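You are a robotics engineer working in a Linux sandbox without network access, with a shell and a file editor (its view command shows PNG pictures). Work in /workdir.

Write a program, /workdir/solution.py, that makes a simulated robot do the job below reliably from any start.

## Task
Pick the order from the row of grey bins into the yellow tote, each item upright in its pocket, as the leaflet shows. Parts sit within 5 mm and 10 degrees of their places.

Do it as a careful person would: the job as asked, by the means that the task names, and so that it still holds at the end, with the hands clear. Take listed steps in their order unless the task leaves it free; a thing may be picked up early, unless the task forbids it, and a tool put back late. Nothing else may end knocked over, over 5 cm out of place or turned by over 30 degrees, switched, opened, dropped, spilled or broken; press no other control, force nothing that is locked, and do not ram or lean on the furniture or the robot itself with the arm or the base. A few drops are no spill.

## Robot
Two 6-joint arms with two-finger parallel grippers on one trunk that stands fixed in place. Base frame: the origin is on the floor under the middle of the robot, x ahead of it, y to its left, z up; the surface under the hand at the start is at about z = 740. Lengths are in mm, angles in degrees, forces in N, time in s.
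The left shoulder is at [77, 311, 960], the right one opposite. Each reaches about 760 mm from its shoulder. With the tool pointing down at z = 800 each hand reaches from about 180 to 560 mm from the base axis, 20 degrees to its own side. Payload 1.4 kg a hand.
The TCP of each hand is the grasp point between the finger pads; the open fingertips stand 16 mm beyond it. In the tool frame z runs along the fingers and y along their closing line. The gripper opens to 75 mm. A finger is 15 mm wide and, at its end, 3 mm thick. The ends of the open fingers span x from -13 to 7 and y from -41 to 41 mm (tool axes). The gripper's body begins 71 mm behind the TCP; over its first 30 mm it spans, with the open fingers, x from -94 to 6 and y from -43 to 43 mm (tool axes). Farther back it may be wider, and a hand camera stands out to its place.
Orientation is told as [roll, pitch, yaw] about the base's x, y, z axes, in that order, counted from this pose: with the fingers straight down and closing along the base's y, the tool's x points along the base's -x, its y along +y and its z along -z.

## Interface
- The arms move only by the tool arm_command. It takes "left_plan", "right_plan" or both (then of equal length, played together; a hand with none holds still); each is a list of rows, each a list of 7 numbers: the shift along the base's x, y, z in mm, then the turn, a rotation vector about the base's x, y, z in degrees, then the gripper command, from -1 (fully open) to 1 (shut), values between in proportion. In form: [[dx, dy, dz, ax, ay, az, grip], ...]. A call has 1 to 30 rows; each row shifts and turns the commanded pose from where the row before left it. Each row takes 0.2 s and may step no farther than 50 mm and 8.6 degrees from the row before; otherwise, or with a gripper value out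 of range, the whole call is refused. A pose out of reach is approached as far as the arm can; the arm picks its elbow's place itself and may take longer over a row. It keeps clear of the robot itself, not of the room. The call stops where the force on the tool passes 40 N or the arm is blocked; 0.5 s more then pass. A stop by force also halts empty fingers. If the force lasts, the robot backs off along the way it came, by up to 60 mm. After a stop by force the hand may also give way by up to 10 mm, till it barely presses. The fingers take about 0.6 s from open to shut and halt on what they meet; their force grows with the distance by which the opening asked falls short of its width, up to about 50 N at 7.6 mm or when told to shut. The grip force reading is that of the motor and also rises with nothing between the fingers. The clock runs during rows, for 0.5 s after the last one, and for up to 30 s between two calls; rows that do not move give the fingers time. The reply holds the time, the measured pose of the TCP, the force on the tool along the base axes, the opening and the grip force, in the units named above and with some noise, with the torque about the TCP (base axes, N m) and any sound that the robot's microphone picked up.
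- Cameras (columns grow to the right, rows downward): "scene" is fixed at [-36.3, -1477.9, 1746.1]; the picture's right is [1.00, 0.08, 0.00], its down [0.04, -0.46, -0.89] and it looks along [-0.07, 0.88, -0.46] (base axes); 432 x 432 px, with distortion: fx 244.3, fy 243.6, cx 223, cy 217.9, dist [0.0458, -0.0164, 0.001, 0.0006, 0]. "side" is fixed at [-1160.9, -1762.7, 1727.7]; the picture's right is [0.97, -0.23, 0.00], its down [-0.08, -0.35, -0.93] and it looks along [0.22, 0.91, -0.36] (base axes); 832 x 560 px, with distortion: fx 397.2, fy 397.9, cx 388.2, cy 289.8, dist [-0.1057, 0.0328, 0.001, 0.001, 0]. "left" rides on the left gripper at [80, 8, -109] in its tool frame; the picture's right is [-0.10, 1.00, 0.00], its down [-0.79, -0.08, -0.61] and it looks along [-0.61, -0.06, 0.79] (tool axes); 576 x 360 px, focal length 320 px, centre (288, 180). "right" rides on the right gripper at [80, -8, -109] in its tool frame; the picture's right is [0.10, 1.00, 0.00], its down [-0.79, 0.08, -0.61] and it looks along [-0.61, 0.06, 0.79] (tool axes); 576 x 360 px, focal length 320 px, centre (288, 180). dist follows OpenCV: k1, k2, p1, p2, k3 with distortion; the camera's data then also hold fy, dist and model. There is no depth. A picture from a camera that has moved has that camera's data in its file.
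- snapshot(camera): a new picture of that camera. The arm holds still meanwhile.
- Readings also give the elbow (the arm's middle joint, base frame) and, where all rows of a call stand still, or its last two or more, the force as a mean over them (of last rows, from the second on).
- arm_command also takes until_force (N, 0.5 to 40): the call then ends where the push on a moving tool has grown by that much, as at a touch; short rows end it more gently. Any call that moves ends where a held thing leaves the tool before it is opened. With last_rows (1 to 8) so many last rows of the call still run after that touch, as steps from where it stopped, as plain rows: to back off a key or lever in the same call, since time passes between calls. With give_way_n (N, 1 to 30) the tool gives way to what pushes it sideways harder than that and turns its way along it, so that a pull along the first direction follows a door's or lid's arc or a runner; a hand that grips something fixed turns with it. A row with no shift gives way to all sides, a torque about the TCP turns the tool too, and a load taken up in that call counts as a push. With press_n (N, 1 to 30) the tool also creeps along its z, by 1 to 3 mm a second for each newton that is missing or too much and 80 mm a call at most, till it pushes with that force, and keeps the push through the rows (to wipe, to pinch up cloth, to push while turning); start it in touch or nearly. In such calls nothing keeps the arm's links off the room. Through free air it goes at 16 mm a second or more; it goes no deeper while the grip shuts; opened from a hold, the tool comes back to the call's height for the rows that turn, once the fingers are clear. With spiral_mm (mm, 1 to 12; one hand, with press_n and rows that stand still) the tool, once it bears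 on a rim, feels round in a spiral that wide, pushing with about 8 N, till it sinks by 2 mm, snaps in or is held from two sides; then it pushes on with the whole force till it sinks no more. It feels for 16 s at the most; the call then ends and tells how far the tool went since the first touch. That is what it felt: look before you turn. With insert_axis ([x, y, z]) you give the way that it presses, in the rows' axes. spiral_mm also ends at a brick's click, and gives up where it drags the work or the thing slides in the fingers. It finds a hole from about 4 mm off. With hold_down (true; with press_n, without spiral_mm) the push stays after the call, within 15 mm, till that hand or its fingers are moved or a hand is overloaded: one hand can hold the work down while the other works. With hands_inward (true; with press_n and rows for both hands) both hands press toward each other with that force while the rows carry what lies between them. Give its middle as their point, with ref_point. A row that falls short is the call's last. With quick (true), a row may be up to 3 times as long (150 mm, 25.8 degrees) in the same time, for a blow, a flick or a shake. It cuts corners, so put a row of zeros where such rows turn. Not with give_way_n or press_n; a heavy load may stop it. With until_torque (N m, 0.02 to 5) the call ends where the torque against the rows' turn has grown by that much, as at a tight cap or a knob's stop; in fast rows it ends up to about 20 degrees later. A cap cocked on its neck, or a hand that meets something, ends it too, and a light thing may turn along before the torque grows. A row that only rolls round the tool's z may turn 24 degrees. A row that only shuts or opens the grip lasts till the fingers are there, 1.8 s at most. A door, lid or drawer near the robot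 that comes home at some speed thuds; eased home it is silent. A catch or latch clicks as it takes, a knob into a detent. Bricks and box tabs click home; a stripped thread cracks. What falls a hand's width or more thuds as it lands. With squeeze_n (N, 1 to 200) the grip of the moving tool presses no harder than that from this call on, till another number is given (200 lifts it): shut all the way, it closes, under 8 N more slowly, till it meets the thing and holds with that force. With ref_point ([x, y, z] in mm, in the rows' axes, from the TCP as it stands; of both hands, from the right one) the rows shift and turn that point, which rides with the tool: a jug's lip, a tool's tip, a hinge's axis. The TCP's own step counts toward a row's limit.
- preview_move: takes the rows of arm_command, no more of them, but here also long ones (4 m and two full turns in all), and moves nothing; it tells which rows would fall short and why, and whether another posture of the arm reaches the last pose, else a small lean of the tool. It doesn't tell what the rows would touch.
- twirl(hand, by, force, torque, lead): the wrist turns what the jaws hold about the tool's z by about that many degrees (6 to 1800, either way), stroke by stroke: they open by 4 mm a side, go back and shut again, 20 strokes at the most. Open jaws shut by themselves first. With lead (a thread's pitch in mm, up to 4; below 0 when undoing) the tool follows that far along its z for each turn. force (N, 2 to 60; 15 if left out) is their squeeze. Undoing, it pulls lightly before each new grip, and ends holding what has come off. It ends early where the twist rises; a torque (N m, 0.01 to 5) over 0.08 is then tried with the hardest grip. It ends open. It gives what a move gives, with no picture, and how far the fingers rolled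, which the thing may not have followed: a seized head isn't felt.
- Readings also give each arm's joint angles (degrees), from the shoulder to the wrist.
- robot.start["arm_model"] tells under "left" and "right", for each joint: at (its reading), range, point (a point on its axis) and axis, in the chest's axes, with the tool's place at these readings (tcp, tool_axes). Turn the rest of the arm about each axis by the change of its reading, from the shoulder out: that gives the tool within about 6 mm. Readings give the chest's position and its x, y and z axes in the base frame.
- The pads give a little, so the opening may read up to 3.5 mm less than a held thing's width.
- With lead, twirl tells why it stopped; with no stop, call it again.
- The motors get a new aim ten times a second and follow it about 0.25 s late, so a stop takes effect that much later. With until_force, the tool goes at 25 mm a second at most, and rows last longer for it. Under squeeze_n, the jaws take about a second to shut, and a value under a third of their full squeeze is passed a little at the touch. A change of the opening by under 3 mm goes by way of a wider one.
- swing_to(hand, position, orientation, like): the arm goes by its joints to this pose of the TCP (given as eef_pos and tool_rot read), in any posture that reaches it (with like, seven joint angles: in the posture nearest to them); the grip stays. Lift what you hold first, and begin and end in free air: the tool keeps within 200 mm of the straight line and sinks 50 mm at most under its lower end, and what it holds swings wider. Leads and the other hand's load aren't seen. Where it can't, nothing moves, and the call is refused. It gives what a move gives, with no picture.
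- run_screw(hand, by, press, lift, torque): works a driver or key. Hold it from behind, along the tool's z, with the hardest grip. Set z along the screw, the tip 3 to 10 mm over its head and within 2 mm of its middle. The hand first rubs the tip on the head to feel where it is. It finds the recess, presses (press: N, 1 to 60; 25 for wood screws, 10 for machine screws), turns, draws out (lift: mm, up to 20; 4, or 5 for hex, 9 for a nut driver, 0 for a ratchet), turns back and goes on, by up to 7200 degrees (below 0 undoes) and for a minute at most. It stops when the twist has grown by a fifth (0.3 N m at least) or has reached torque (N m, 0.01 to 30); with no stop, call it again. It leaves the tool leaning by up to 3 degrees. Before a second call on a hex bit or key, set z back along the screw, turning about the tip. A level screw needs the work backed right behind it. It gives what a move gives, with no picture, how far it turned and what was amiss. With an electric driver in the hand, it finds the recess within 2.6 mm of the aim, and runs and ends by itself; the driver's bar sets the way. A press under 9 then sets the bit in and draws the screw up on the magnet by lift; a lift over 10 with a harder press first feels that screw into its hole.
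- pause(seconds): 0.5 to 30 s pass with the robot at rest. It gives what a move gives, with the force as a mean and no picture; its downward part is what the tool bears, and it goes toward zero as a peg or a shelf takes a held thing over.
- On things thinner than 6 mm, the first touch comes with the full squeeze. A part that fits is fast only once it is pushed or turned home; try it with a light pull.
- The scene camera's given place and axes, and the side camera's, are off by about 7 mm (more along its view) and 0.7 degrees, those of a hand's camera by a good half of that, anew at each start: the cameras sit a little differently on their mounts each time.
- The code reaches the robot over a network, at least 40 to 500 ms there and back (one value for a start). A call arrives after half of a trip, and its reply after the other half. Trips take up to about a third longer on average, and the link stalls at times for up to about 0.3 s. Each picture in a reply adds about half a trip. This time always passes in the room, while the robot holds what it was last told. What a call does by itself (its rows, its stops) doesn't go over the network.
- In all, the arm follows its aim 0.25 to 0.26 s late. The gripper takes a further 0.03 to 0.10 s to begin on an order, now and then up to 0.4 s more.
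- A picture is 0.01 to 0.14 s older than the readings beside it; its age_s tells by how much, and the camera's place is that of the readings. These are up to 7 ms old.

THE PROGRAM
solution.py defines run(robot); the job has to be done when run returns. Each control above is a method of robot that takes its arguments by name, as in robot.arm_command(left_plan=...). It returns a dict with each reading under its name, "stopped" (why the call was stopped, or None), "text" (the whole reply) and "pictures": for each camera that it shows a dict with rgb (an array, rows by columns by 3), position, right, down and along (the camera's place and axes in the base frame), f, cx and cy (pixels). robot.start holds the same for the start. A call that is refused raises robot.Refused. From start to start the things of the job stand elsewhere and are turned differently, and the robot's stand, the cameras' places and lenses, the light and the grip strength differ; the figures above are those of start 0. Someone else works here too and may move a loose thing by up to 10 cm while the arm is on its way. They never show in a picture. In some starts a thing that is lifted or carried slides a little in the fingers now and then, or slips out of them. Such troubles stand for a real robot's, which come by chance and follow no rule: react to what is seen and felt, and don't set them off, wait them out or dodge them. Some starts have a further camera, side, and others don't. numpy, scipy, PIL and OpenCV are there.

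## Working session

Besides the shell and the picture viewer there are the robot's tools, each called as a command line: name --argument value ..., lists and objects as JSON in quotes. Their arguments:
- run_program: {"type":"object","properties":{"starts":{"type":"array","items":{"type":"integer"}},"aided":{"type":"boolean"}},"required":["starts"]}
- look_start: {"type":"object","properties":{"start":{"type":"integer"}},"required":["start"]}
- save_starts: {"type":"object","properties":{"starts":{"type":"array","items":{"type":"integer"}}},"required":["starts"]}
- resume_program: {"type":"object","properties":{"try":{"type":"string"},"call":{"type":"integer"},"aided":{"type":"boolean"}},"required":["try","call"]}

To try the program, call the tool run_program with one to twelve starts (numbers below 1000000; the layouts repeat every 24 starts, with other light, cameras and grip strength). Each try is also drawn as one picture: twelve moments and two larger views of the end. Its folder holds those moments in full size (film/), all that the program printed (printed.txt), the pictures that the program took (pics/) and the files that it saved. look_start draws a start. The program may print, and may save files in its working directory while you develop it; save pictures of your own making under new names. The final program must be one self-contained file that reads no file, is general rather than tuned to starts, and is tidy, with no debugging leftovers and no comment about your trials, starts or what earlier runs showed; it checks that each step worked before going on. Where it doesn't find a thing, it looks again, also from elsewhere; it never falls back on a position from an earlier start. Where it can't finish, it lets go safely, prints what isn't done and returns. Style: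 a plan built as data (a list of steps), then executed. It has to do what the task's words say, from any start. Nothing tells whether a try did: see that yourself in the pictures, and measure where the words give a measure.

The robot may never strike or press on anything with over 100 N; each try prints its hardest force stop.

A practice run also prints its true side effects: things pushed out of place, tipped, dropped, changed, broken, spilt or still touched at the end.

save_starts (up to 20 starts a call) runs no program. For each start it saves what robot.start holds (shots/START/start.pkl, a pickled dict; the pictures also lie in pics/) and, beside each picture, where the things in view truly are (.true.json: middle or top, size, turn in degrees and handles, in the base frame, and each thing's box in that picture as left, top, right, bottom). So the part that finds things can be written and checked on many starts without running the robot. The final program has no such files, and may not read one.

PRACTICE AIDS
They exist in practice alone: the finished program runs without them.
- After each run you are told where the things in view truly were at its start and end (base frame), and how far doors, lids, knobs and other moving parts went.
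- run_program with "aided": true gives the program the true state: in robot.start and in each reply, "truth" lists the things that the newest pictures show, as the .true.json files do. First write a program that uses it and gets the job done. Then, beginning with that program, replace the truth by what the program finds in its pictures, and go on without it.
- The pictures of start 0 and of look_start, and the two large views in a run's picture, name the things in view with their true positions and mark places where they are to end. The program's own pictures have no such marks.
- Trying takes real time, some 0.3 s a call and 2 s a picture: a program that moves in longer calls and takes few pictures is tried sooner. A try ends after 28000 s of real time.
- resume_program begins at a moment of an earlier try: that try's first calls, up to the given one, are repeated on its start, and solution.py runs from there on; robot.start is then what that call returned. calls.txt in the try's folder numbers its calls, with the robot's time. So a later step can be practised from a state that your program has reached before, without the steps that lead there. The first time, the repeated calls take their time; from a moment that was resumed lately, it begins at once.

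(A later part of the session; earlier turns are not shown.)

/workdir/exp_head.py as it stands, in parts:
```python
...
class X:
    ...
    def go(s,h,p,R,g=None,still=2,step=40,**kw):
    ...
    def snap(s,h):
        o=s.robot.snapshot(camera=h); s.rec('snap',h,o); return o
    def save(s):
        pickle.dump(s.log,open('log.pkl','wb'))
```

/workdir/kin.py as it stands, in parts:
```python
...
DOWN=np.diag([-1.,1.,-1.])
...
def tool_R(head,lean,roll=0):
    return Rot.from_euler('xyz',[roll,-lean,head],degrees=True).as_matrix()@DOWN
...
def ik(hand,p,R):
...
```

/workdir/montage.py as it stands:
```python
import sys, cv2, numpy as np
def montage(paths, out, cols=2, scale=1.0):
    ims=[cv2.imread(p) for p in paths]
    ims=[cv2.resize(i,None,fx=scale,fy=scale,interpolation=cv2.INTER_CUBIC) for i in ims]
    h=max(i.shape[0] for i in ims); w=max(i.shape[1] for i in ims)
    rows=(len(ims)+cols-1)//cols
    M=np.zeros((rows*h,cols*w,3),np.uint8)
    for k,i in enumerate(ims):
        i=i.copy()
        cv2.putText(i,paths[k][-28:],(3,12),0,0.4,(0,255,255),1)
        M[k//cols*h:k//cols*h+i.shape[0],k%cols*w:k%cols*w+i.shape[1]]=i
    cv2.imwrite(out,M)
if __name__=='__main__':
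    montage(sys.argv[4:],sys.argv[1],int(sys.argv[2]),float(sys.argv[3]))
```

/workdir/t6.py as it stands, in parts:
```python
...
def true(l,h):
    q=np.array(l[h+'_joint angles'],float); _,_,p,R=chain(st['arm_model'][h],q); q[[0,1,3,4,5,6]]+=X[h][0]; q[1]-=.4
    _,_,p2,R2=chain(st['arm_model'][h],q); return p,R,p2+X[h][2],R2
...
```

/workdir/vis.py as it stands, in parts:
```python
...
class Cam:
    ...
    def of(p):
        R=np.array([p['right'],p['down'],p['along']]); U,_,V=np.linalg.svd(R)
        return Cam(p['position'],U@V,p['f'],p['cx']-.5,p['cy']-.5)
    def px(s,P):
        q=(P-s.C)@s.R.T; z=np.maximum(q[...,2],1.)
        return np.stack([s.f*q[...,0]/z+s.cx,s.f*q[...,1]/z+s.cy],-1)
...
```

View /workdir/tmp/m1.png

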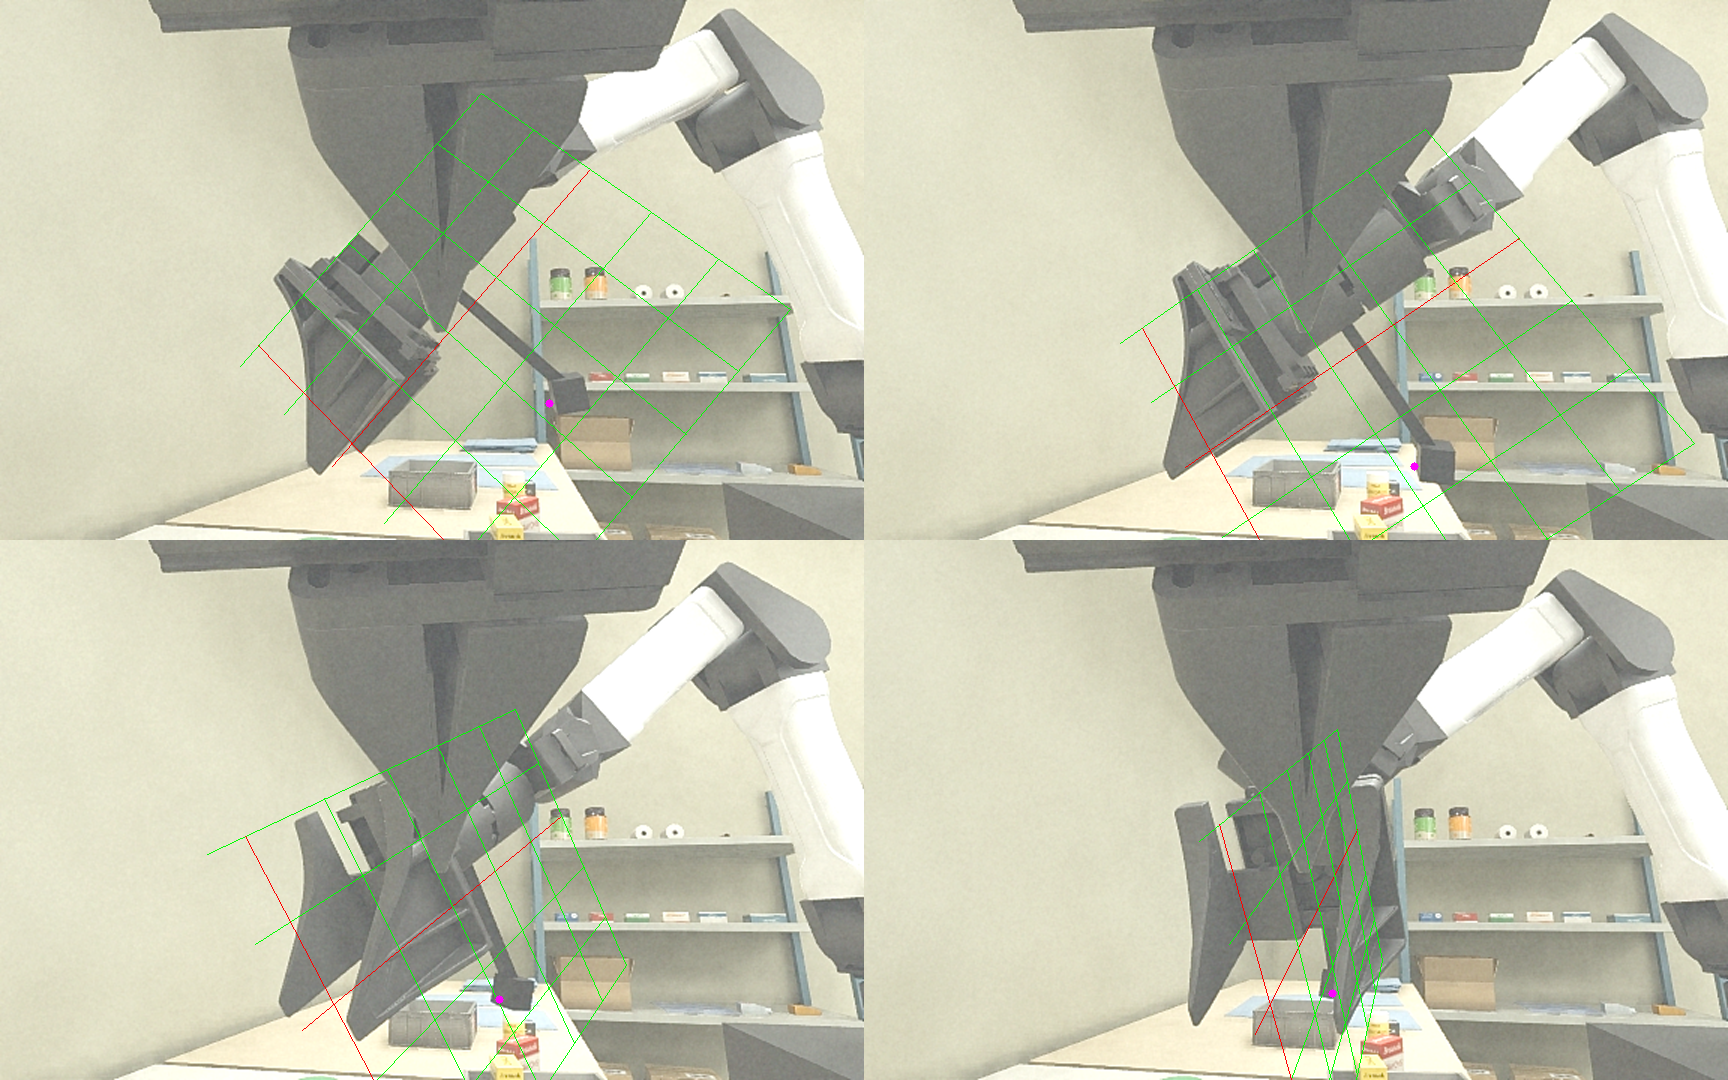

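```bash
cd /workdir; cat > exp3.py <<'E'
def run(robot):
    x=X(robot)
    T=[t for t in x.truth if t['name']=='order tote'][0]; c=np.array(T['centre'])
    def polar(h,inward,r,z,lean,dh=0):
        s=1 if h=='left' else -1; a=-s*inward
        return np.array([60+r*np.cos(np.radians(a)),300*s+r*np.sin(np.radians(a)),z]),tool_R(a-s*dh,lean)
    for h in('left','right'): x.go(h,*polar(h,-35,260,1000,0),1,still=0)
    for h,s in(('left',1),('right',-1)):
        for inw in(-35,-10,15,40,60):
            x.go(h,*polar(h,inw,260,1000,0),1); x.snap(h)
        d=c[:2]-[60,300*s]; inw=-s*np.degrees(np.arctan2(d[1],d[0])); D=np.linalg.norm(d)
        for back,z,lean,dh,g in[(130,930,12,-20,1),(90,900,30,10,1),(130,890,45,-20,-1),(200,905,58,0,1)]:
            r=D-back
            while True:
                p,R=polar(h,inw,r,z,lean,dh); q=ik(h,p,R)
                if q is not None and abs(q[0][4])<82 and q[0][3]>30: break
                r-=5
            x.go(h,p,R,g); x.snap(h)
        x.go(h,*polar(h,-20,260,1000,0),1,still=0)
    for l in x.log:
        l.pop('cmd')
    x.save()
E
(sed '/^if __name__/,$d' kin.py; cat exp_head.py exp3.py) > solution.py
```

```text
(no output)
```

run_program --starts '[1,2,3,6,8,10,13,17]' --aided true

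```text
start 1: the program ran to its end; ended at 46 s after 40 calls; force stops 0; side effects: none; picture: runs/008_start1/film.png
truly, at the start (base frame, mm): order tote middle [667.0, 143.0, 762.0], turned -89.0 degrees; mint tin middle [432.0, 58.0, 787.0], turned -100.0 degrees; mint tin middle [673.0, -179.0, 783.0], turned -41.0 degrees; vitamin jar middle [457.0, 464.0, 787.0], turned -33.0 degrees; crayon box middle [431.0, -133.0, 790.0], turned 146.0 degrees; crayon box middle [361.0, -330.0, 786.0], turned 176.0 degrees; vitamin jar middle [466.0, 567.0, 787.0], turned -31.0 degrees; vitamin jar middle [710.0, 453.0, 783.0], turned 122.0 degrees; mint tin middle [501.0, 54.0, 787.0], turned -45.0 degrees; fairy light box middle [413.0, 347.0, 789.0], turned -168.0 degrees; fairy light box middle [368.0, 260.0, 789.0], turned 48.0 degrees; zinc jar middle [386.0, 549.0, 787.0], turned -51.0 degrees; chalk box middle [461.0, -245.0, 786.0], turned -86.0 degrees; fourth pick bin middle [428.0, -200.0, 772.0], turned -90.0 degrees; first pick bin middle [432.0, 521.0, 772.0], turned -71.0 degrees; second pick bin middle [402.0, 292.0, 772.0], turned -88.0 degrees
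truly, at the end (base frame, mm): order tote middle [667.0, 143.0, 762.0], turned -89.0 degrees; mint tin middle [432.0, 58.0, 787.0], turned -100.0 degrees; mint tin middle [673.0, -179.0, 783.0], turned -41.0 degrees; vitamin jar middle [457.0, 464.0, 787.0], turned -33.0 degrees; crayon box middle [431.0, -133.0, 790.0], turned 146.0 degrees; crayon box middle [361.0, -330.0, 786.0], turned 176.0 degrees; vitamin jar middle [466.0, 567.0, 787.0], turned -31.0 degrees; vitamin jar middle [710.0, 453.0, 783.0], turned 122.0 degrees; mint tin middle [501.0, 54.0, 787.0], turned -45.0 degrees; fairy light box middle [413.0, 347.0, 789.0], turned -168.0 degrees; fairy light box middle [368.0, 260.0, 789.0], turned 48.0 degrees; second pick bin middle [402.0, 292.0, 772.0], turned -88.0 degrees; bulb box middle [436.0, 250.0, 783.0], turned -87.0 degrees; chalk box middle [461.0, -245.0, 786.0], turned -86.0 degrees; first pick bin middle [432.0, 521.0, 772.0], turned -71.0 degrees; fourth pick bin middle [428.0, -200.0, 772.0], turned -90.0 degrees

start 2: the program ran to its end; ended at 53 s after 40 calls; force stops 0; side effects: none; picture: runs/008_start2/film.png
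truly, at the start (base frame, mm): order tote middle [626.0, -44.0, 762.0], turned -90.0 degrees; mint tin middle [383.0, -121.0, 787.0], turned -93.0 degrees; mint tin middle [601.0, -336.0, 783.0], turned 23.0 degrees; vitamin jar middle [417.0, 231.0, 787.0], turned 33.0 degrees; crayon box middle [464.0, -553.0, 786.0], turned -15.0 degrees; crayon box middle [375.0, -533.0, 786.0], turned -171.0 degrees; vitamin jar middle [602.0, 225.0, 783.0], turned 3.0 degrees; vitamin jar middle [442.0, 327.0, 787.0], turned -132.0 degrees; mint tin middle [465.0, -140.0, 787.0], turned 157.0 degrees; fairy light box middle [454.0, 113.0, 789.0], turned 131.0 degrees; fairy light box middle [401.0, 31.0, 789.0], turned 178.0 degrees; zinc jar middle [373.0, 324.0, 787.0], turned -69.0 degrees; first pick bin middle [408.0, 284.0, 772.0], turned -89.0 degrees; chalk box middle [461.0, -445.0, 786.0], turned -86.0 degrees; fourth pick bin middle [428.0, -400.0, 772.0], turned -90.0 degrees; liquorice tin middle [388.0, -207.0, 787.0], turned -132.0 degrees
truly, at the end (base frame, mm): order tote middle [626.0, -44.0, 762.0], turned -90.0 degrees; mint tin middle [383.0, -121.0, 787.0], turned -93.0 degrees; mint tin middle [601.0, -336.0, 783.0], turned 23.0 degrees; crayon box middle [464.0, -553.0, 786.0], turned -15.0 degrees; crayon box middle [375.0, -533.0, 786.0], turned -171.0 degrees; vitamin jar middle [602.0, 225.0, 783.0], turned 3.0 degrees; vitamin jar middle [442.0, 327.0, 787.0], turned -132.0 degrees; mint tin middle [465.0, -140.0, 787.0], turned 157.0 degrees; fairy light box middle [454.0, 113.0, 789.0], turned 131.0 degrees; fairy light box middle [401.0, 31.0, 789.0], turned 178.0 degrees; zinc jar middle [373.0, 324.0, 787.0], turned -69.0 degrees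; fourth pick bin middle [428.0, -400.0, 772.0], turned -90.0 degrees; chalk box middle [461.0, -445.0, 786.0], turned -86.0 degrees; first pick bin middle [408.0, 284.0, 772.0], turned -89.0 degrees; liquorice tin middle [388.0, -207.0, 787.0], turned -132.0 degrees; third pick bin middle [420.0, -159.0, 772.0], turned -85.0 degrees

start 3: the program ran to its end; ended at 46 s after 40 calls; force stops 0; side effects: none; picture: runs/008_start3/film.png
truly, at the start (base frame, mm): order tote middle [576.0, 164.0, 762.0], turned -92.0 degrees; mint tin middle [340.0, 97.0, 787.0], turned 169.0 degrees; mint tin middle [509.0, -101.0, 783.0], turned 72.0 degrees; vitamin jar middle [601.0, 409.0, 783.0], turned -1.0 degrees; crayon box middle [346.0, -180.0, 790.0], turned 147.0 degrees; vitamin jar middle [414.0, 475.0, 787.0], turned -132.0 degrees; vitamin jar middle [584.0, 514.0, 783.0], turned 55.0 degrees; mint tin middle [422.0, 73.0, 787.0], turned 64.0 degrees; fairy light box middle [398.0, 314.0, 789.0], turned 175.0 degrees; fairy light box middle [340.0, 209.0, 789.0], turned -89.0 degrees; liquorice tin middle [350.0, -12.0, 787.0], turned -132.0 degrees; bulb box middle [408.0, 214.0, 783.0], turned -86.0 degrees; second pick bin middle [373.0, 256.0, 772.0], turned -88.0 degrees; third pick bin middle [381.0, 36.0, 772.0], turned -85.0 degrees; fourth pick bin middle [384.0, -192.0, 772.0], turned -94.0 degrees; chalk box middle [414.0, -238.0, 786.0], turned -90.0 degrees
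truly, at the end (base frame, mm): order tote middle [576.0, 164.0, 762.0], turned -92.0 degrees; mint tin middle [509.0, -101.0, 783.0], turned 72.0 degrees; vitamin jar middle [601.0, 409.0, 783.0], turned -1.0 degrees; crayon box middle [346.0, -180.0, 790.0], turned 147.0 degrees; crayon box middle [412.0, -361.0, 786.0], turned 122.0 degrees; vitamin jar middle [584.0, 514.0, 783.0], turned 55.0 degrees; mint tin middle [422.0, 73.0, 787.0], turned 64.0 degrees; fairy light box middle [398.0, 314.0, 789.0], turned 175.0 degrees; fairy light box middle [340.0, 209.0, 789.0], turned -89.0 degrees; zinc jar middle [348.0, 534.0, 787.0], turned -80.0 degrees; first pick bin middle [375.0, 488.0, 772.0], turned -100.0 degrees; chalk box middle [414.0, -238.0, 786.0], turned -90.0 degrees; second pick bin middle [373.0, 256.0, 772.0], turned -88.0 degrees; bulb box middle [408.0, 214.0, 783.0], turned -86.0 degrees; fourth pick bin middle [384.0, -192.0, 772.0], turned -94.0 degrees; balm middle [400.0, -725.0, 771.0], turned -90.0 degrees

start 6: the program ran to its end; ended at 45 s after 40 calls; force stops 0; side effects: none; picture: runs/008_start6/film.png
truly, at the start (base frame, mm): order tote middle [661.0, -34.0, 762.0], turned -91.0 degrees; mint tin middle [675.0, -346.0, 783.0], turned 50.0 degrees; mint tin middle [554.0, -287.0, 783.0], turned 66.0 degrees; vitamin jar middle [460.0, 283.0, 787.0], turned -93.0 degrees; crayon box middle [407.0, -576.0, 786.0], turned -18.0 degrees; crayon box middle [449.0, -370.0, 790.0], turned -70.0 degrees; vitamin jar middle [331.0, 230.0, 783.0], turned 68.0 degrees; vitamin jar middle [564.0, 364.0, 783.0], turned 157.0 degrees; mint tin middle [463.0, -231.0, 787.0], turned -151.0 degrees; fairy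 light box middle [425.0, 113.0, 789.0], turned -175.0 degrees; fairy light box middle [660.0, 208.0, 785.0], turned 130.0 degrees; zinc jar middle [394.0, 331.0, 787.0], turned -70.0 degrees; first pick bin middle [428.0, 290.0, 772.0], turned -90.0 degrees; chalk box middle [451.0, -439.0, 786.0], turned -89.0 degrees; fourth pick bin middle [421.0, -393.0, 772.0], turned -93.0 degrees; liquorice tin middle [385.0, -210.0, 787.0], turned -144.0 degrees
truly, at the end (base frame, mm): order tote middle [661.0, -34.0, 762.0], turned -91.0 degrees; mint tin middle [675.0, -346.0, 783.0], turned 50.0 degrees; mint tin middle [554.0, -287.0, 783.0], turned 66.0 degrees; vitamin jar middle [460.0, 283.0, 787.0], turned -93.0 degrees; crayon box middle [407.0, -576.0, 786.0], turned -18.0 degrees; crayon box middle [449.0, -370.0, 790.0], turned -70.0 degrees; mint tin middle [463.0, -231.0, 787.0], turned -151.0 degrees; fairy light box middle [425.0, 113.0, 789.0], turned -175.0 degrees; fairy light box middle [660.0, 208.0, 785.0], turned 130.0 degrees; chalk box middle [451.0, -439.0, 786.0], turned -89.0 degrees; fourth pick bin middle [421.0, -393.0, 772.0], turned -93.0 degrees; liquorice tin middle [385.0, -210.0, 787.0], turned -144.0 degrees; first pick bin middle [428.0, 290.0, 772.0], turned -90.0 degrees; third pick bin middle [426.0, -170.0, 772.0], turned -97.0 degrees; second pick bin middle [437.0, 53.0, 772.0], turned -94.0 degrees

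start 8: the program ran to its end; ended at 52 s after 40 calls; force stops 0; side effects: none; picture: runs/008_start8/film.png
truly, at the start (base frame, mm): order tote middle [714.0, 25.0, 762.0], turned -84.0 degrees; mint tin middle [415.0, -10.0, 787.0], turned -88.0 degrees; mint tin middle [481.0, -110.0, 787.0], turned -126.0 degrees; vitamin jar middle [508.0, 438.0, 787.0], turned -59.0 degrees; crayon box middle [415.0, -379.0, 790.0], turned -92.0 degrees; crayon box middle [651.0, -296.0, 786.0], turned -9.0 degrees; vitamin jar middle [453.0, 338.0, 787.0], turned 123.0 degrees; vitamin jar middle [679.0, 361.0, 783.0], turned 78.0 degrees; mint tin middle [486.0, -25.0, 787.0], turned -43.0 degrees; fairy light box middle [492.0, 198.0, 789.0], turned 75.0 degrees; fairy light box middle [443.0, 111.0, 789.0], turned -97.0 degrees; liquorice tin middle [414.0, -110.0, 787.0], turned -138.0 degrees; third pick bin middle [450.0, -65.0, 772.0], turned -91.0 degrees; zinc jar middle [428.0, 425.0, 787.0], turned -69.0 degrees; fourth pick bin middle [460.0, -325.0, 772.0], turned -95.0 degrees; chalk box middle [489.0, -372.0, 786.0], turned -91.0 degrees
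truly, at the end (base frame, mm): order tote middle [714.0, 25.0, 762.0], turned -84.0 degrees; mint tin middle [481.0, -110.0, 787.0], turned -126.0 degrees; vitamin jar middle [508.0, 438.0, 787.0], turned -59.0 degrees; crayon box middle [415.0, -379.0, 790.0], turned -92.0 degrees; crayon box middle [651.0, -296.0, 786.0], turned -9.0 degrees; vitamin jar middle [453.0, 338.0, 787.0], turned 123.0 degrees; vitamin jar middle [679.0, 361.0, 783.0], turned 78.0 degrees; mint tin middle [486.0, -25.0, 787.0], turned -43.0 degrees; fairy light box middle [492.0, 198.0, 789.0], turned 75.0 degrees; fairy light box middle [443.0, 111.0, 789.0], turned -97.0 degrees; zinc jar middle [428.0, 425.0, 787.0], turned -69.0 degrees; chalk box middle [489.0, -372.0, 786.0], turned -91.0 degrees; first pick bin middle [463.0, 384.0, 772.0], turned -89.0 degrees; fourth pick bin middle [460.0, -325.0, 772.0], turned -95.0 degrees; liquorice tin middle [414.0, -110.0, 787.0], turned -138.0 degrees; second pick bin middle [483.0, 152.0, 772.0], turned -96.0 degrees
right cmd [ 304.3 -388.9 1000. ] err [0.6 4.9 3.8] [ 0.3 -0.1 -0.1] F [-3.6, 0.5, -1.9] w 0.0

start 10: the program ran to its end; ended at 45 s after 40 calls; force stops 0; side effects: none; picture: runs/008_start10/film.png
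truly, at the start (base frame, mm): order tote middle [595.0, 23.0, 762.0], turned 92.0 degrees; mint tin middle [292.0, -39.0, 783.0], turned 170.0 degrees; mint tin middle [422.0, -161.0, 787.0], turned -124.0 degrees; vitamin jar middle [403.0, 271.0, 787.0], turned -39.0 degrees; crayon box middle [378.0, -293.0, 790.0], turned -150.0 degrees; crayon box middle [553.0, -311.0, 786.0], turned -10.0 degrees; vitamin jar middle [659.0, 260.0, 783.0], turned -87.0 degrees; vitamin jar middle [511.0, 399.0, 783.0], turned 96.0 degrees; mint tin middle [676.0, -229.0, 783.0], turned 169.0 degrees; fairy light box middle [379.0, 158.0, 789.0], turned -125.0 degrees; fairy light box middle [341.0, 61.0, 789.0], turned -89.0 degrees; liquorice tin middle [354.0, -164.0, 787.0], turned -136.0 degrees; zinc jar middle [373.0, 400.0, 787.0], turned -90.0 degrees; third pick bin middle [389.0, -118.0, 772.0], turned -89.0 degrees; first pick bin middle [391.0, 350.0, 772.0], turned -110.0 degrees; fourth pick bin middle [361.0, -345.0, 772.0], turned -89.0 degrees
truly, at the end (base frame, mm): order tote middle [595.0, 23.0, 762.0], turned 92.0 degrees; mint tin middle [292.0, -39.0, 783.0], turned 170.0 degrees; mint tin middle [422.0, -161.0, 787.0], turned -124.0 degrees; vitamin jar middle [403.0, 271.0, 787.0], turned -39.0 degrees; crayon box middle [378.0, -293.0, 790.0], turned -150.0 degrees; crayon box middle [553.0, -311.0, 786.0], turned -10.0 degrees; vitamin jar middle [659.0, 260.0, 783.0], turned -87.0 degrees; vitamin jar middle [511.0, 399.0, 783.0], turned 96.0 degrees; mint tin middle [676.0, -229.0, 783.0], turned 169.0 degrees; fairy light box middle [379.0, 158.0, 789.0], turned -125.0 degrees; fairy light box middle [341.0, 61.0, 789.0], turned -89.0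 degrees; zinc jar middle [373.0, 400.0, 787.0], turned -90.0 degrees; chalk box middle [395.0, -389.0, 786.0], turned -85.0 degrees; fourth pick bin middle [361.0, -345.0, 772.0], turned -89.0 degrees; first pick bin middle [391.0, 350.0, 772.0], turned -110.0 degrees; liquorice tin middle [354.0, -164.0, 787.0], turned -136.0 degrees

start 13: the program ran to its end; ended at 44 s after 40 calls; force stops 0; side effects: none; picture: runs/008_start13/film.png
truly, at the start (base frame, mm): order tote middle [592.0, -33.0, 762.0], turned 89.0 degrees; mint tin middle [321.0, 51.0, 787.0], turned -97.0 degrees; mint tin middle [389.0, -32.0, 787.0], turned -123.0 degrees; vitamin jar middle [398.0, 439.0, 787.0], turned -89.0 degrees; crayon box middle [399.0, -393.0, 786.0], turned 79.0 degrees; crayon box middle [341.0, -170.0, 790.0], turned 166.0 degrees; vitamin jar middle [576.0, 333.0, 783.0], turned -93.0 degrees; vitamin jar middle [578.0, 461.0, 783.0], turned -144.0 degrees; mint tin middle [390.0, 53.0, 787.0], turned -41.0 degrees; fairy light box middle [364.0, 285.0, 789.0], turned -100.0 degrees; fairy light box middle [435.0, 299.0, 789.0], turned -97.0 degrees; zinc jar middle [335.0, 530.0, 787.0], turned -74.0 degrees; liquorice tin middle [321.0, -35.0, 787.0], turned -136.0 degrees; first pick bin middle [366.0, 486.0, 772.0], turned -94.0 degrees; fourth pick bin middle [378.0, -200.0, 772.0], turned -90.0 degrees; chalk box middle [411.0, -245.0, 786.0], turned -86.0 degrees
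truly, at the end (base frame, mm): order tote middle [592.0, -33.0, 762.0], turned 89.0 degrees; mint tin middle [321.0, 51.0, 787.0], turned -97.0 degrees; mint tin middle [389.0, -32.0, 787.0], turned -123.0 degrees; vitamin jar middle [398.0, 439.0, 787.0], turned -89.0 degrees; crayon box middle [399.0, -393.0, 786.0], turned 79.0 degrees; crayon box middle [341.0, -170.0, 790.0], turned 166.0 degrees; vitamin jar middle [576.0, 333.0, 783.0], turned -93.0 degrees; vitamin jar middle [578.0, 461.0, 783.0], turned -144.0 degrees; mint tin middle [390.0, 53.0, 787.0], turned -41.0 degrees; fairy light box middle [364.0, 285.0, 789.0], turned -100.0 degrees; fairy light box middle [435.0, 299.0, 789.0], turned -97.0 degrees; first pick bin middle [366.0, 486.0, 772.0], turned -94.0 degrees; chalk box middle [411.0, -245.0, 786.0], turned -86.0 degrees; second pick bin middle [390.0, 238.0, 772.0], turned -99.0 degrees; bulb box middle [415.0, 191.0, 783.0], turned -97.0 degrees; fourth pick bin middle [378.0, -200.0, 772.0], turned -90.0 degrees

start 17: the program ran to its end; ended at 49 s after 40 calls; force stops 0; side effects: none; picture: runs/008_start17/film.png
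truly, at the start (base frame, mm): order tote middle [715.0, -27.0, 762.0], turned -90.0 degrees; mint tin middle [741.0, -264.0, 783.0], turned 152.0 degrees; mint tin middle [490.0, -158.0, 787.0], turned -124.0 degrees; vitamin jar middle [726.0, 371.0, 783.0], turned 128.0 degrees; crayon box middle [488.0, -304.0, 790.0], turned -146.0 degrees; crayon box middle [563.0, -497.0, 786.0], turned -42.0 degrees; vitamin jar middle [458.0, 305.0, 787.0], turned -12.0 degrees; vitamin jar middle [594.0, 259.0, 783.0], turned 66.0 degrees; mint tin middle [418.0, -83.0, 787.0], turned -158.0 degrees; fairy light box middle [382.0, 49.0, 785.0], turned -4.0 degrees; fairy light box middle [443.0, 64.0, 789.0], turned -90.0 degrees; zinc jar middle [425.0, 395.0, 787.0], turned -68.0 degrees; first pick bin middle [461.0, 355.0, 772.0], turned -89.0 degrees; chalk box middle [508.0, -376.0, 786.0], turned -82.0 degrees; fourth pick bin middle [473.0, -333.0, 772.0], turned -86.0 degrees; liquorice tin middle [422.0, -160.0, 787.0], turned -137.0 degrees
truly, at the end (base frame, mm): order tote middle [715.0, -27.0, 762.0], turned -90.0 degrees; mint tin middle [741.0, -264.0, 783.0], turned 152.0 degrees; mint tin middle [490.0, -158.0, 787.0], turned -124.0 degrees; vitamin jar middle [726.0, 371.0, 783.0], turned 128.0 degrees; crayon box middle [488.0, -304.0, 790.0], turned -146.0 degrees; crayon box middle [563.0, -497.0, 786.0], turned -42.0 degrees; vitamin jar middle [458.0, 305.0, 787.0], turned -12.0 degrees; vitamin jar middle [594.0, 259.0, 783.0], turned 66.0 degrees; mint tin middle [418.0, -83.0, 787.0], turned -158.0 degrees; fairy light box middle [382.0, 49.0, 785.0], turned -4.0 degrees; fairy light box middle [443.0, 64.0, 789.0], turned -90.0 degrees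; zinc jar middle [425.0, 395.0, 787.0], turned -68.0 degrees; first pick bin middle [461.0, 355.0, 772.0], turned -89.0 degrees; chalk box middle [508.0, -376.0, 786.0], turned -82.0 degrees; fourth pick bin middle [473.0, -333.0, 772.0], turned -86.0 degrees; liquorice tin middle [422.0, -160.0, 787.0], turned -137.0 degrees
```

```bash
cd /workdir
python3 - <<'E'
import glob,subprocess
fs=[sorted(glob.glob(f'runs/008_start{s}/pics/*right.png'))[-1] for s in (1,2,3,6,8,10,13,17)]
import cv2,numpy as np
ims=[cv2.imread(f)[:230,60:520][::-1,::-1] for f in fs]
cv2.imwrite('tmp/m1.png',np.vstack([np.hstack(ims[i:i+3]+[ims[0]*0]*(3-len(ims[i:i+3]))) for i in(0,3,6)]))
E
python3 montage.py tmp/m2.png 3 0.8 $(ls runs/008_start10/pics/*left.png | sed -n '2,6p') $(ls runs/008_start10/pics/*right.png | sed -n '2,5p')
```

```text
(no output)
```

View /workdir/tmp/m1.png

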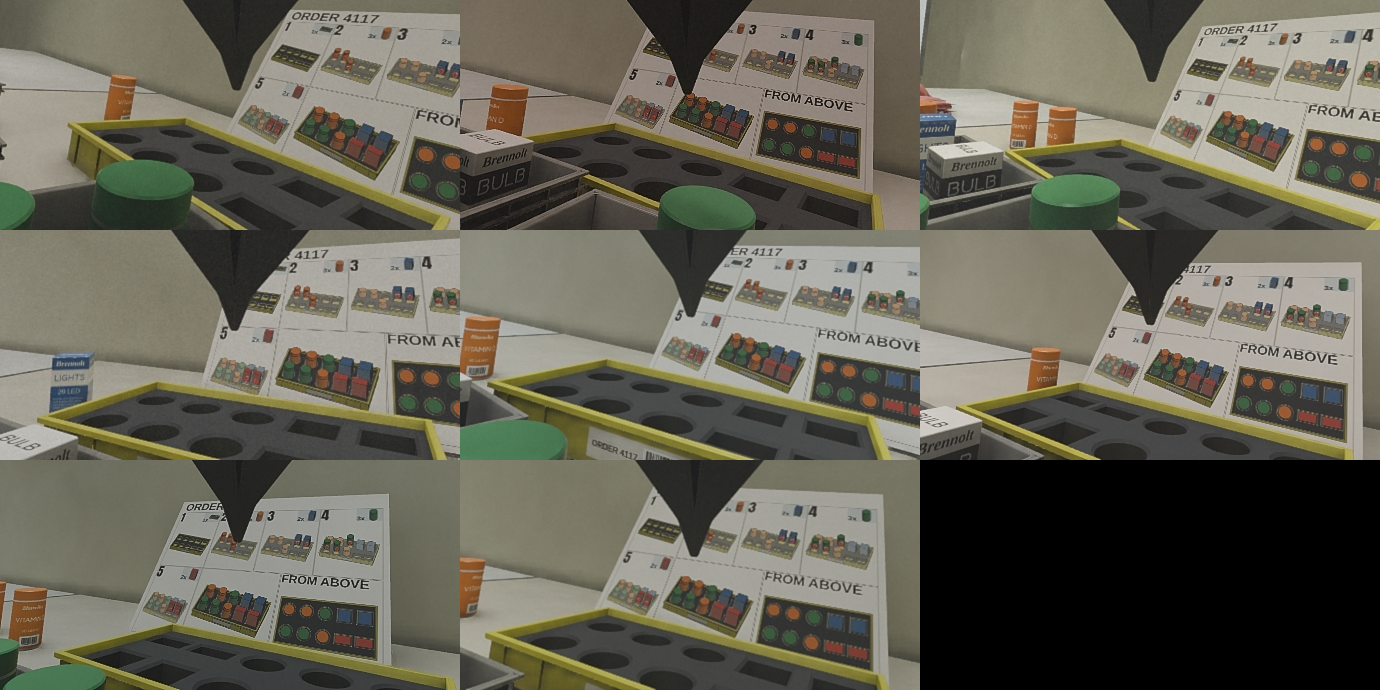

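View /workdir/tmp/m2.png

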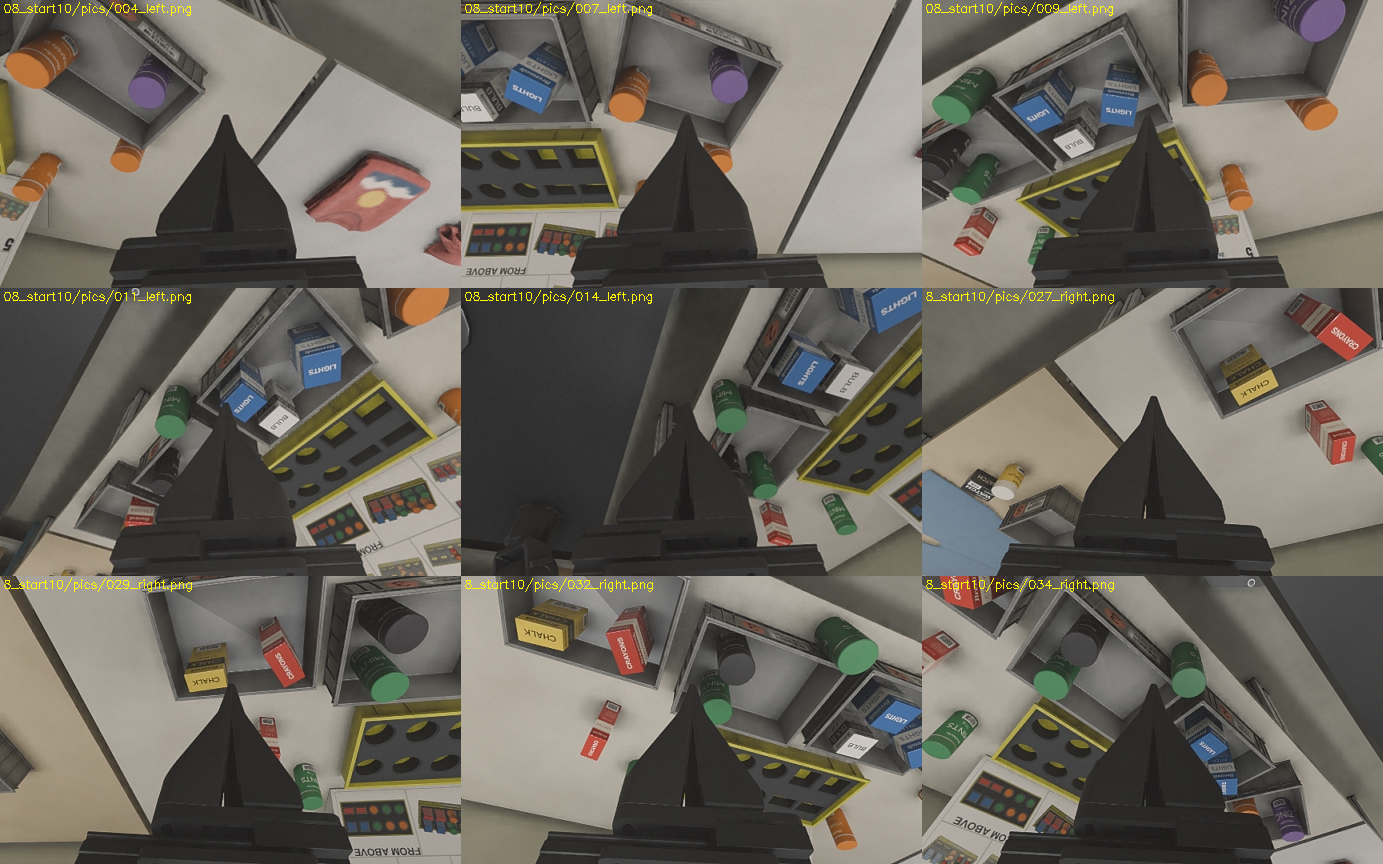

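```bash
cd /workdir; cat > t7.py <<'E'
from vis import *
from kin import *
import pickle
ims=[]
for run,h in[('005_start4','right'),('005_start18','left')]:
    L=pickle.load(open(f'runs/{run}/log.pkl','rb'))
    for wsel in(75,0):
        S=[{**L[i-1],**l} for i,l in enumerate(L) if l['kind']=='snap' and l['hand']==h and abs(L[i-1][h+'_width']-wsel)<2]
        im=np.max([l['pictures'][h]['rgb'] for l in S],0) if wsel==0 else S[-1]['pictures'][h]['rgb']
        l=S[0]; rd=Cam.of(l['pictures'][h]); Rm=Rot.from_euler('xyz',l[h+'_tool_rot'],degrees=True).as_matrix()@DOWN; pm=np.array(l[h+'_eef_pos'])
        cam=Cam(Rm.T@(rd.C-pm),rd.R@Rm); print(cam.C,cam.R.round(3).tolist())
        if wsel==75:
            x,z=np.meshgrid(np.arange(-100,30,.3),np.arange(-90,30,.3)); P=np.stack([x,np.full_like(x,37.5*(1 if h=='right' else -1)),z],-1); a=np.arange(-100,30,10); x0=-100
        else:
            y,z=np.meshgrid(np.arange(-60,60,.3),np.arange(-90,30,.3)); P=np.stack([np.full_like(y,6),y,z],-1); a=np.arange(-60,60,10); x0=-60
        q=cam.px(P).astype('f4'); o=cv2.remap(im[...,::-1],q[...,0],q[...,1],cv2.INTER_CUBIC); o=np.clip(o**.6*(255/150**.6),0,255).astype('u1')
        for v in a: cv2.line(o,(int((v-x0)/.3),0),(int((v-x0)/.3),999),(0,200,0) if v else (0,0,255),1)
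        for v in range(-90,30,10): cv2.line(o,(0,int((v+90)/.3)),(999,int((v+90)/.3)),(0,200,0) if v else (0,0,255),1)
        ims.append(o)
cv2.imwrite('tmp/m1.png',np.vstack([np.hstack(ims[:2]),np.hstack(ims[2:])]))
E
python3 t7.py
```

```text
[  81.05083736   -8.22974929 -108.97193671] [[0.1, 0.995, -0.001], [-0.786, 0.078, -0.613], [-0.61, 0.061, 0.79]]
[  80.98149788   -8.12476758 -109.51381261] [[0.099, 0.995, -0.0], [-0.786, 0.078, -0.613], [-0.61, 0.061, 0.79]]
[  80.01396151    8.20919253 -109.13493996] [[-0.098, 0.995, 0.001], [-0.787, -0.077, -0.613], [-0.61, -0.061, 0.79]]
[  79.97264981    8.00470379 -109.1       ] [[-0.097, 0.995, -0.0], [-0.786, -0.077, -0.613], [-0.61, -0.06, 0.79]]
```

View /workdir/tmp/m1.png

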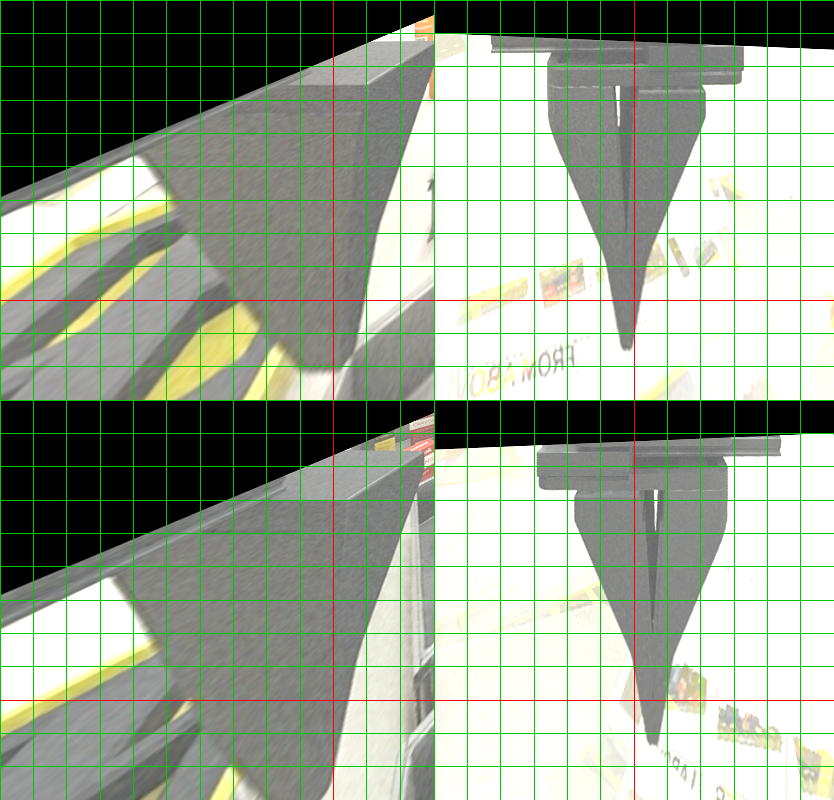

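```bash
cd /workdir
python3 - <<'E'
import pickle,numpy as np
for k in (0,1,5):
  st=pickle.load(open(f'shots/{k}/start.pkl','rb'))
  for h in('left','right'):
    m=st['arm_model'][h]; P=np.array(m['point']); A=np.array(m['axis']); R=np.array(m['tool_axes']).T; t=np.array(m['tcp'])
    n=A[1]; 
    def ld(p,a,q,b): 
        c=np.cross(a,b); return abs((q-p)@c)/np.linalg.norm(c)
    # point of j6 axis nearest j7 axis
    M=np.linalg.lstsq(np.c_[A[5],-A[6],np.cross(A[5],A[6])],P[6]-P[5],rcond=None)[0]; w=P[5]+A[5]*M[0]
    u=P[3]-P[1]; v=P[4]-P[3]
    print(np.round([np.linalg.norm(u),np.linalg.norm(v),m['at'][3]-np.degrees(np.arccos(u@v/np.linalg.norm(u)/np.linalg.norm(v))),np.linalg.norm(w-P[4]),(w-P[4])@A[5],M[2]],2),(R.T@(t-w)).round(2), np.round(np.linalg.norm((P[1]-P[0])[:2]),2))
E
python3 - <<'E'
import pickle,glob,json
TR={}
for s in range(24):
    T={}
    for f in glob.glob(f'/workdir/shots/{s}/pics/*.true.json'):
        for t in json.load(open(f))['things']: T[(t['name'],tuple(t['centre']))]=t
    for f in glob.glob(f'/workdir/runs/00[58]_start{s}/log.pkl'):
        for l in pickle.load(open(f,'rb')):
            for t in l.get('truth',[]): T[(t['name'],tuple(t['centre']))]=t
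    TR[s]=list(T.values()); print(s,len(T),[t['name'] for t in TR[s] if not any(k in t['name'] for k in('jar','tin','box','bin','tote'))],end='; ')
pickle.dump(TR,open('/workdir/tmp/truth.pkl','wb'))
E
```

```text
[ 2.6404e+02  2.5223e+02  1.3760e+01  7.4030e+01  1.0000e-02 -1.0000e-02] [4.4080e+01 2.0000e-02 1.6634e+02] 20.0
[ 2.6398e+02  2.5230e+02  1.3750e+01  7.4050e+01 -0.0000e+00  4.0000e-02] [ 43.99  -0.   166.28] 20.01
[ 2.6403e+02  2.5230e+02  1.3720e+01  7.3910e+01 -3.0000e-02  2.0000e-02] [ 43.96   0.   166.38] 20.01
[2.6401e+02 2.5225e+02 1.3780e+01 7.4010e+01 5.0000e-02 5.0000e-02] [4.3980e+01 2.0000e-02 1.6635e+02] 19.96
[2.6404e+02 2.5225e+02 1.3740e+01 7.3990e+01 6.0000e-02 6.0000e-02] [4.4030e+01 1.0000e-02 1.6627e+02] 19.95
[2.6397e+02 2.5223e+02 1.3780e+01 7.3950e+01 1.0000e-02 0.0000e+00] [ 4.4050e+01 -4.0000e-02  1.6638e+02] 19.99
0 19 []; 1 20 ['order leaflet']; 2 20 ['order leaflet']; 3 21 ['order leaflet', 'balm']; 4 19 []; 5 16 []; 6 20 ['order leaflet']; 7 16 []; 8 19 []; 9 16 []; 10 19 []; 11 16 []; 12 16 []; 13 19 []; 14 16 []; 15 16 []; 16 16 []; 17 20 ['order leaflet']; 18 19 []; 19 16 []; 20 16 []; 21 16 []; 22 16 []; 23 16 []; 
```

```bash
cd /workdir; python3 - <<'E'
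import pickle
TR=pickle.load(open('/workdir/tmp/truth.pkl','rb'))
for s in TR:
    for t in TR[s]:
        if 'leaflet' in t['name']: print(s,{k:v for k,v in t.items() if k!='box'},[(u['centre'],u['yaw']) for u in TR[s] if 'tote' in u['name']])
E
cat > exp4.py <<'E'
def run(robot):
    x=X(robot); f=open('out.txt','w')
    x.go('left',[260,450,1000],tool_R(0,0))
    h='right'
    x.go(h,[400,-200,1000],tool_R(0,20))
    for lean,hd in[(0,0),(30,0),(45,0),(60,0),(30,40),(45,40),(20,90)]:
      for y in(-450,-250,-100,0):
        o=[]
        for xx in(380,340,300,260,220,180):
            p=np.array([xx,y,812.]); R=tool_R(hd,lean); p0,R0=x.cmd[h]
            w=Rot.from_matrix(R@R0.T).as_rotvec(degrees=True)
            rows=[[*(p+[0,0,110]-p0),*w,-1],[0,0,-110,0,0,0,-1]]
            t=robot.preview_move(right_plan=[[float(a) for a in r] for r in rows])['text']
            print(lean,hd,y,xx,t.replace('\n',' | '),file=f)
E
(sed '/^if __name__/,$d' kin.py; cat exp_head.py exp4.py) > solution.py
```

```text
1 {'name': 'order leaflet', 'centre': [908.0, 80.0, 873.0], 'size': [420.0, 193.0, 265.0], 'yaw': -89.0, 'tilt': 0, 'foot_top_z': [740.0, 1005.0]} [([667.0, 143.0, 762.0], -89.0)]
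2 {'name': 'order leaflet', 'centre': [873.0, -2.0, 873.0], 'size': [420.0, 193.0, 265.0], 'yaw': -82.0, 'tilt': 0, 'foot_top_z': [740.0, 1005.0]} [([626.0, -44.0, 762.0], -90.0)]
3 {'name': 'order leaflet', 'centre': [841.0, 150.0, 873.0], 'size': [420.0, 193.0, 265.0], 'yaw': -91.0, 'tilt': 0, 'foot_top_z': [740.0, 1005.0]} [([576.0, 164.0, 762.0], -92.0)]
6 {'name': 'order leaflet', 'centre': [873.0, -122.0, 873.0], 'size': [420.0, 193.0, 265.0], 'yaw': -89.0, 'tilt': 0, 'foot_top_z': [740.0, 1005.0]} [([661.0, -34.0, 762.0], -91.0)]
17 {'name': 'order leaflet', 'centre': [929.0, -3.0, 873.0], 'size': [420.0, 193.0, 265.0], 'yaw': -88.0, 'tilt': 0, 'foot_top_z': [740.0, 1005.0]} [([715.0, -27.0, 762.0], -90.0)]
```

run_program --starts '[18]' --aided true

```text
start 18: the program ran to its end; ended at 38 s after 170 calls; force stops 0; side effects: none; picture: runs/009_start18/film.png
truly, at the start (base frame, mm): order tote middle [503.0, -90.0, 762.0], turned -93.0 degrees; mint tin middle [238.0, -147.0, 787.0], turned -92.0 degrees; mint tin middle [312.0, -225.0, 787.0], turned -119.0 degrees; vitamin jar middle [284.0, 244.0, 787.0], turned 11.0 degrees; crayon box middle [353.0, -510.0, 790.0], turned 175.0 degrees; crayon box middle [363.0, -334.0, 786.0], turned 23.0 degrees; vitamin jar middle [440.0, 450.0, 783.0], turned -19.0 degrees; vitamin jar middle [475.0, 327.0, 783.0], turned 45.0 degrees; mint tin middle [307.0, -141.0, 787.0], turned -37.0 degrees; fairy light box middle [474.0, 151.0, 785.0], turned 156.0 degrees; fairy light box middle [297.0, 102.0, 789.0], turned -18.0 degrees; zinc jar middle [259.0, 317.0, 787.0], turned -67.0 degrees; liquorice tin middle [245.0, -232.0, 787.0], turned -132.0 degrees; third pick bin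 middle [276.0, -184.0, 772.0], turned -85.0 degrees; first pick bin middle [295.0, 277.0, 772.0], turned -88.0 degrees; bulb box middle [307.0, 5.0, 783.0], turned -93.0 degrees
truly, at the end (base frame, mm): order tote middle [503.0, -90.0, 762.0], turned -93.0 degrees; mint tin middle [238.0, -147.0, 787.0], turned -92.0 degrees; mint tin middle [312.0, -225.0, 787.0], turned -119.0 degrees; vitamin jar middle [284.0, 244.0, 787.0], turned 11.0 degrees; crayon box middle [353.0, -510.0, 790.0], turned 175.0 degrees; crayon box middle [363.0, -334.0, 786.0], turned 23.0 degrees; vitamin jar middle [440.0, 450.0, 783.0], turned -19.0 degrees; vitamin jar middle [475.0, 327.0, 783.0], turned 45.0 degrees; mint tin middle [307.0, -141.0, 787.0], turned -37.0 degrees; fairy light box middle [474.0, 151.0, 785.0], turned 156.0 degrees; fairy light box middle [297.0, 102.0, 789.0], turned -18.0 degrees; zinc jar middle [259.0, 317.0, 787.0], turned -67.0 degrees; liquorice tin middle [245.0, -232.0, 787.0], turned -132.0 degrees; third pick bin middle [276.0, -184.0, 772.0], turned -85.0 degrees; first pick bin middle [295.0, 277.0, 772.0], turned -88.0 degrees; fourth pick bin middle [383.0, -480.0, 772.0], turned -85.0 degrees
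```

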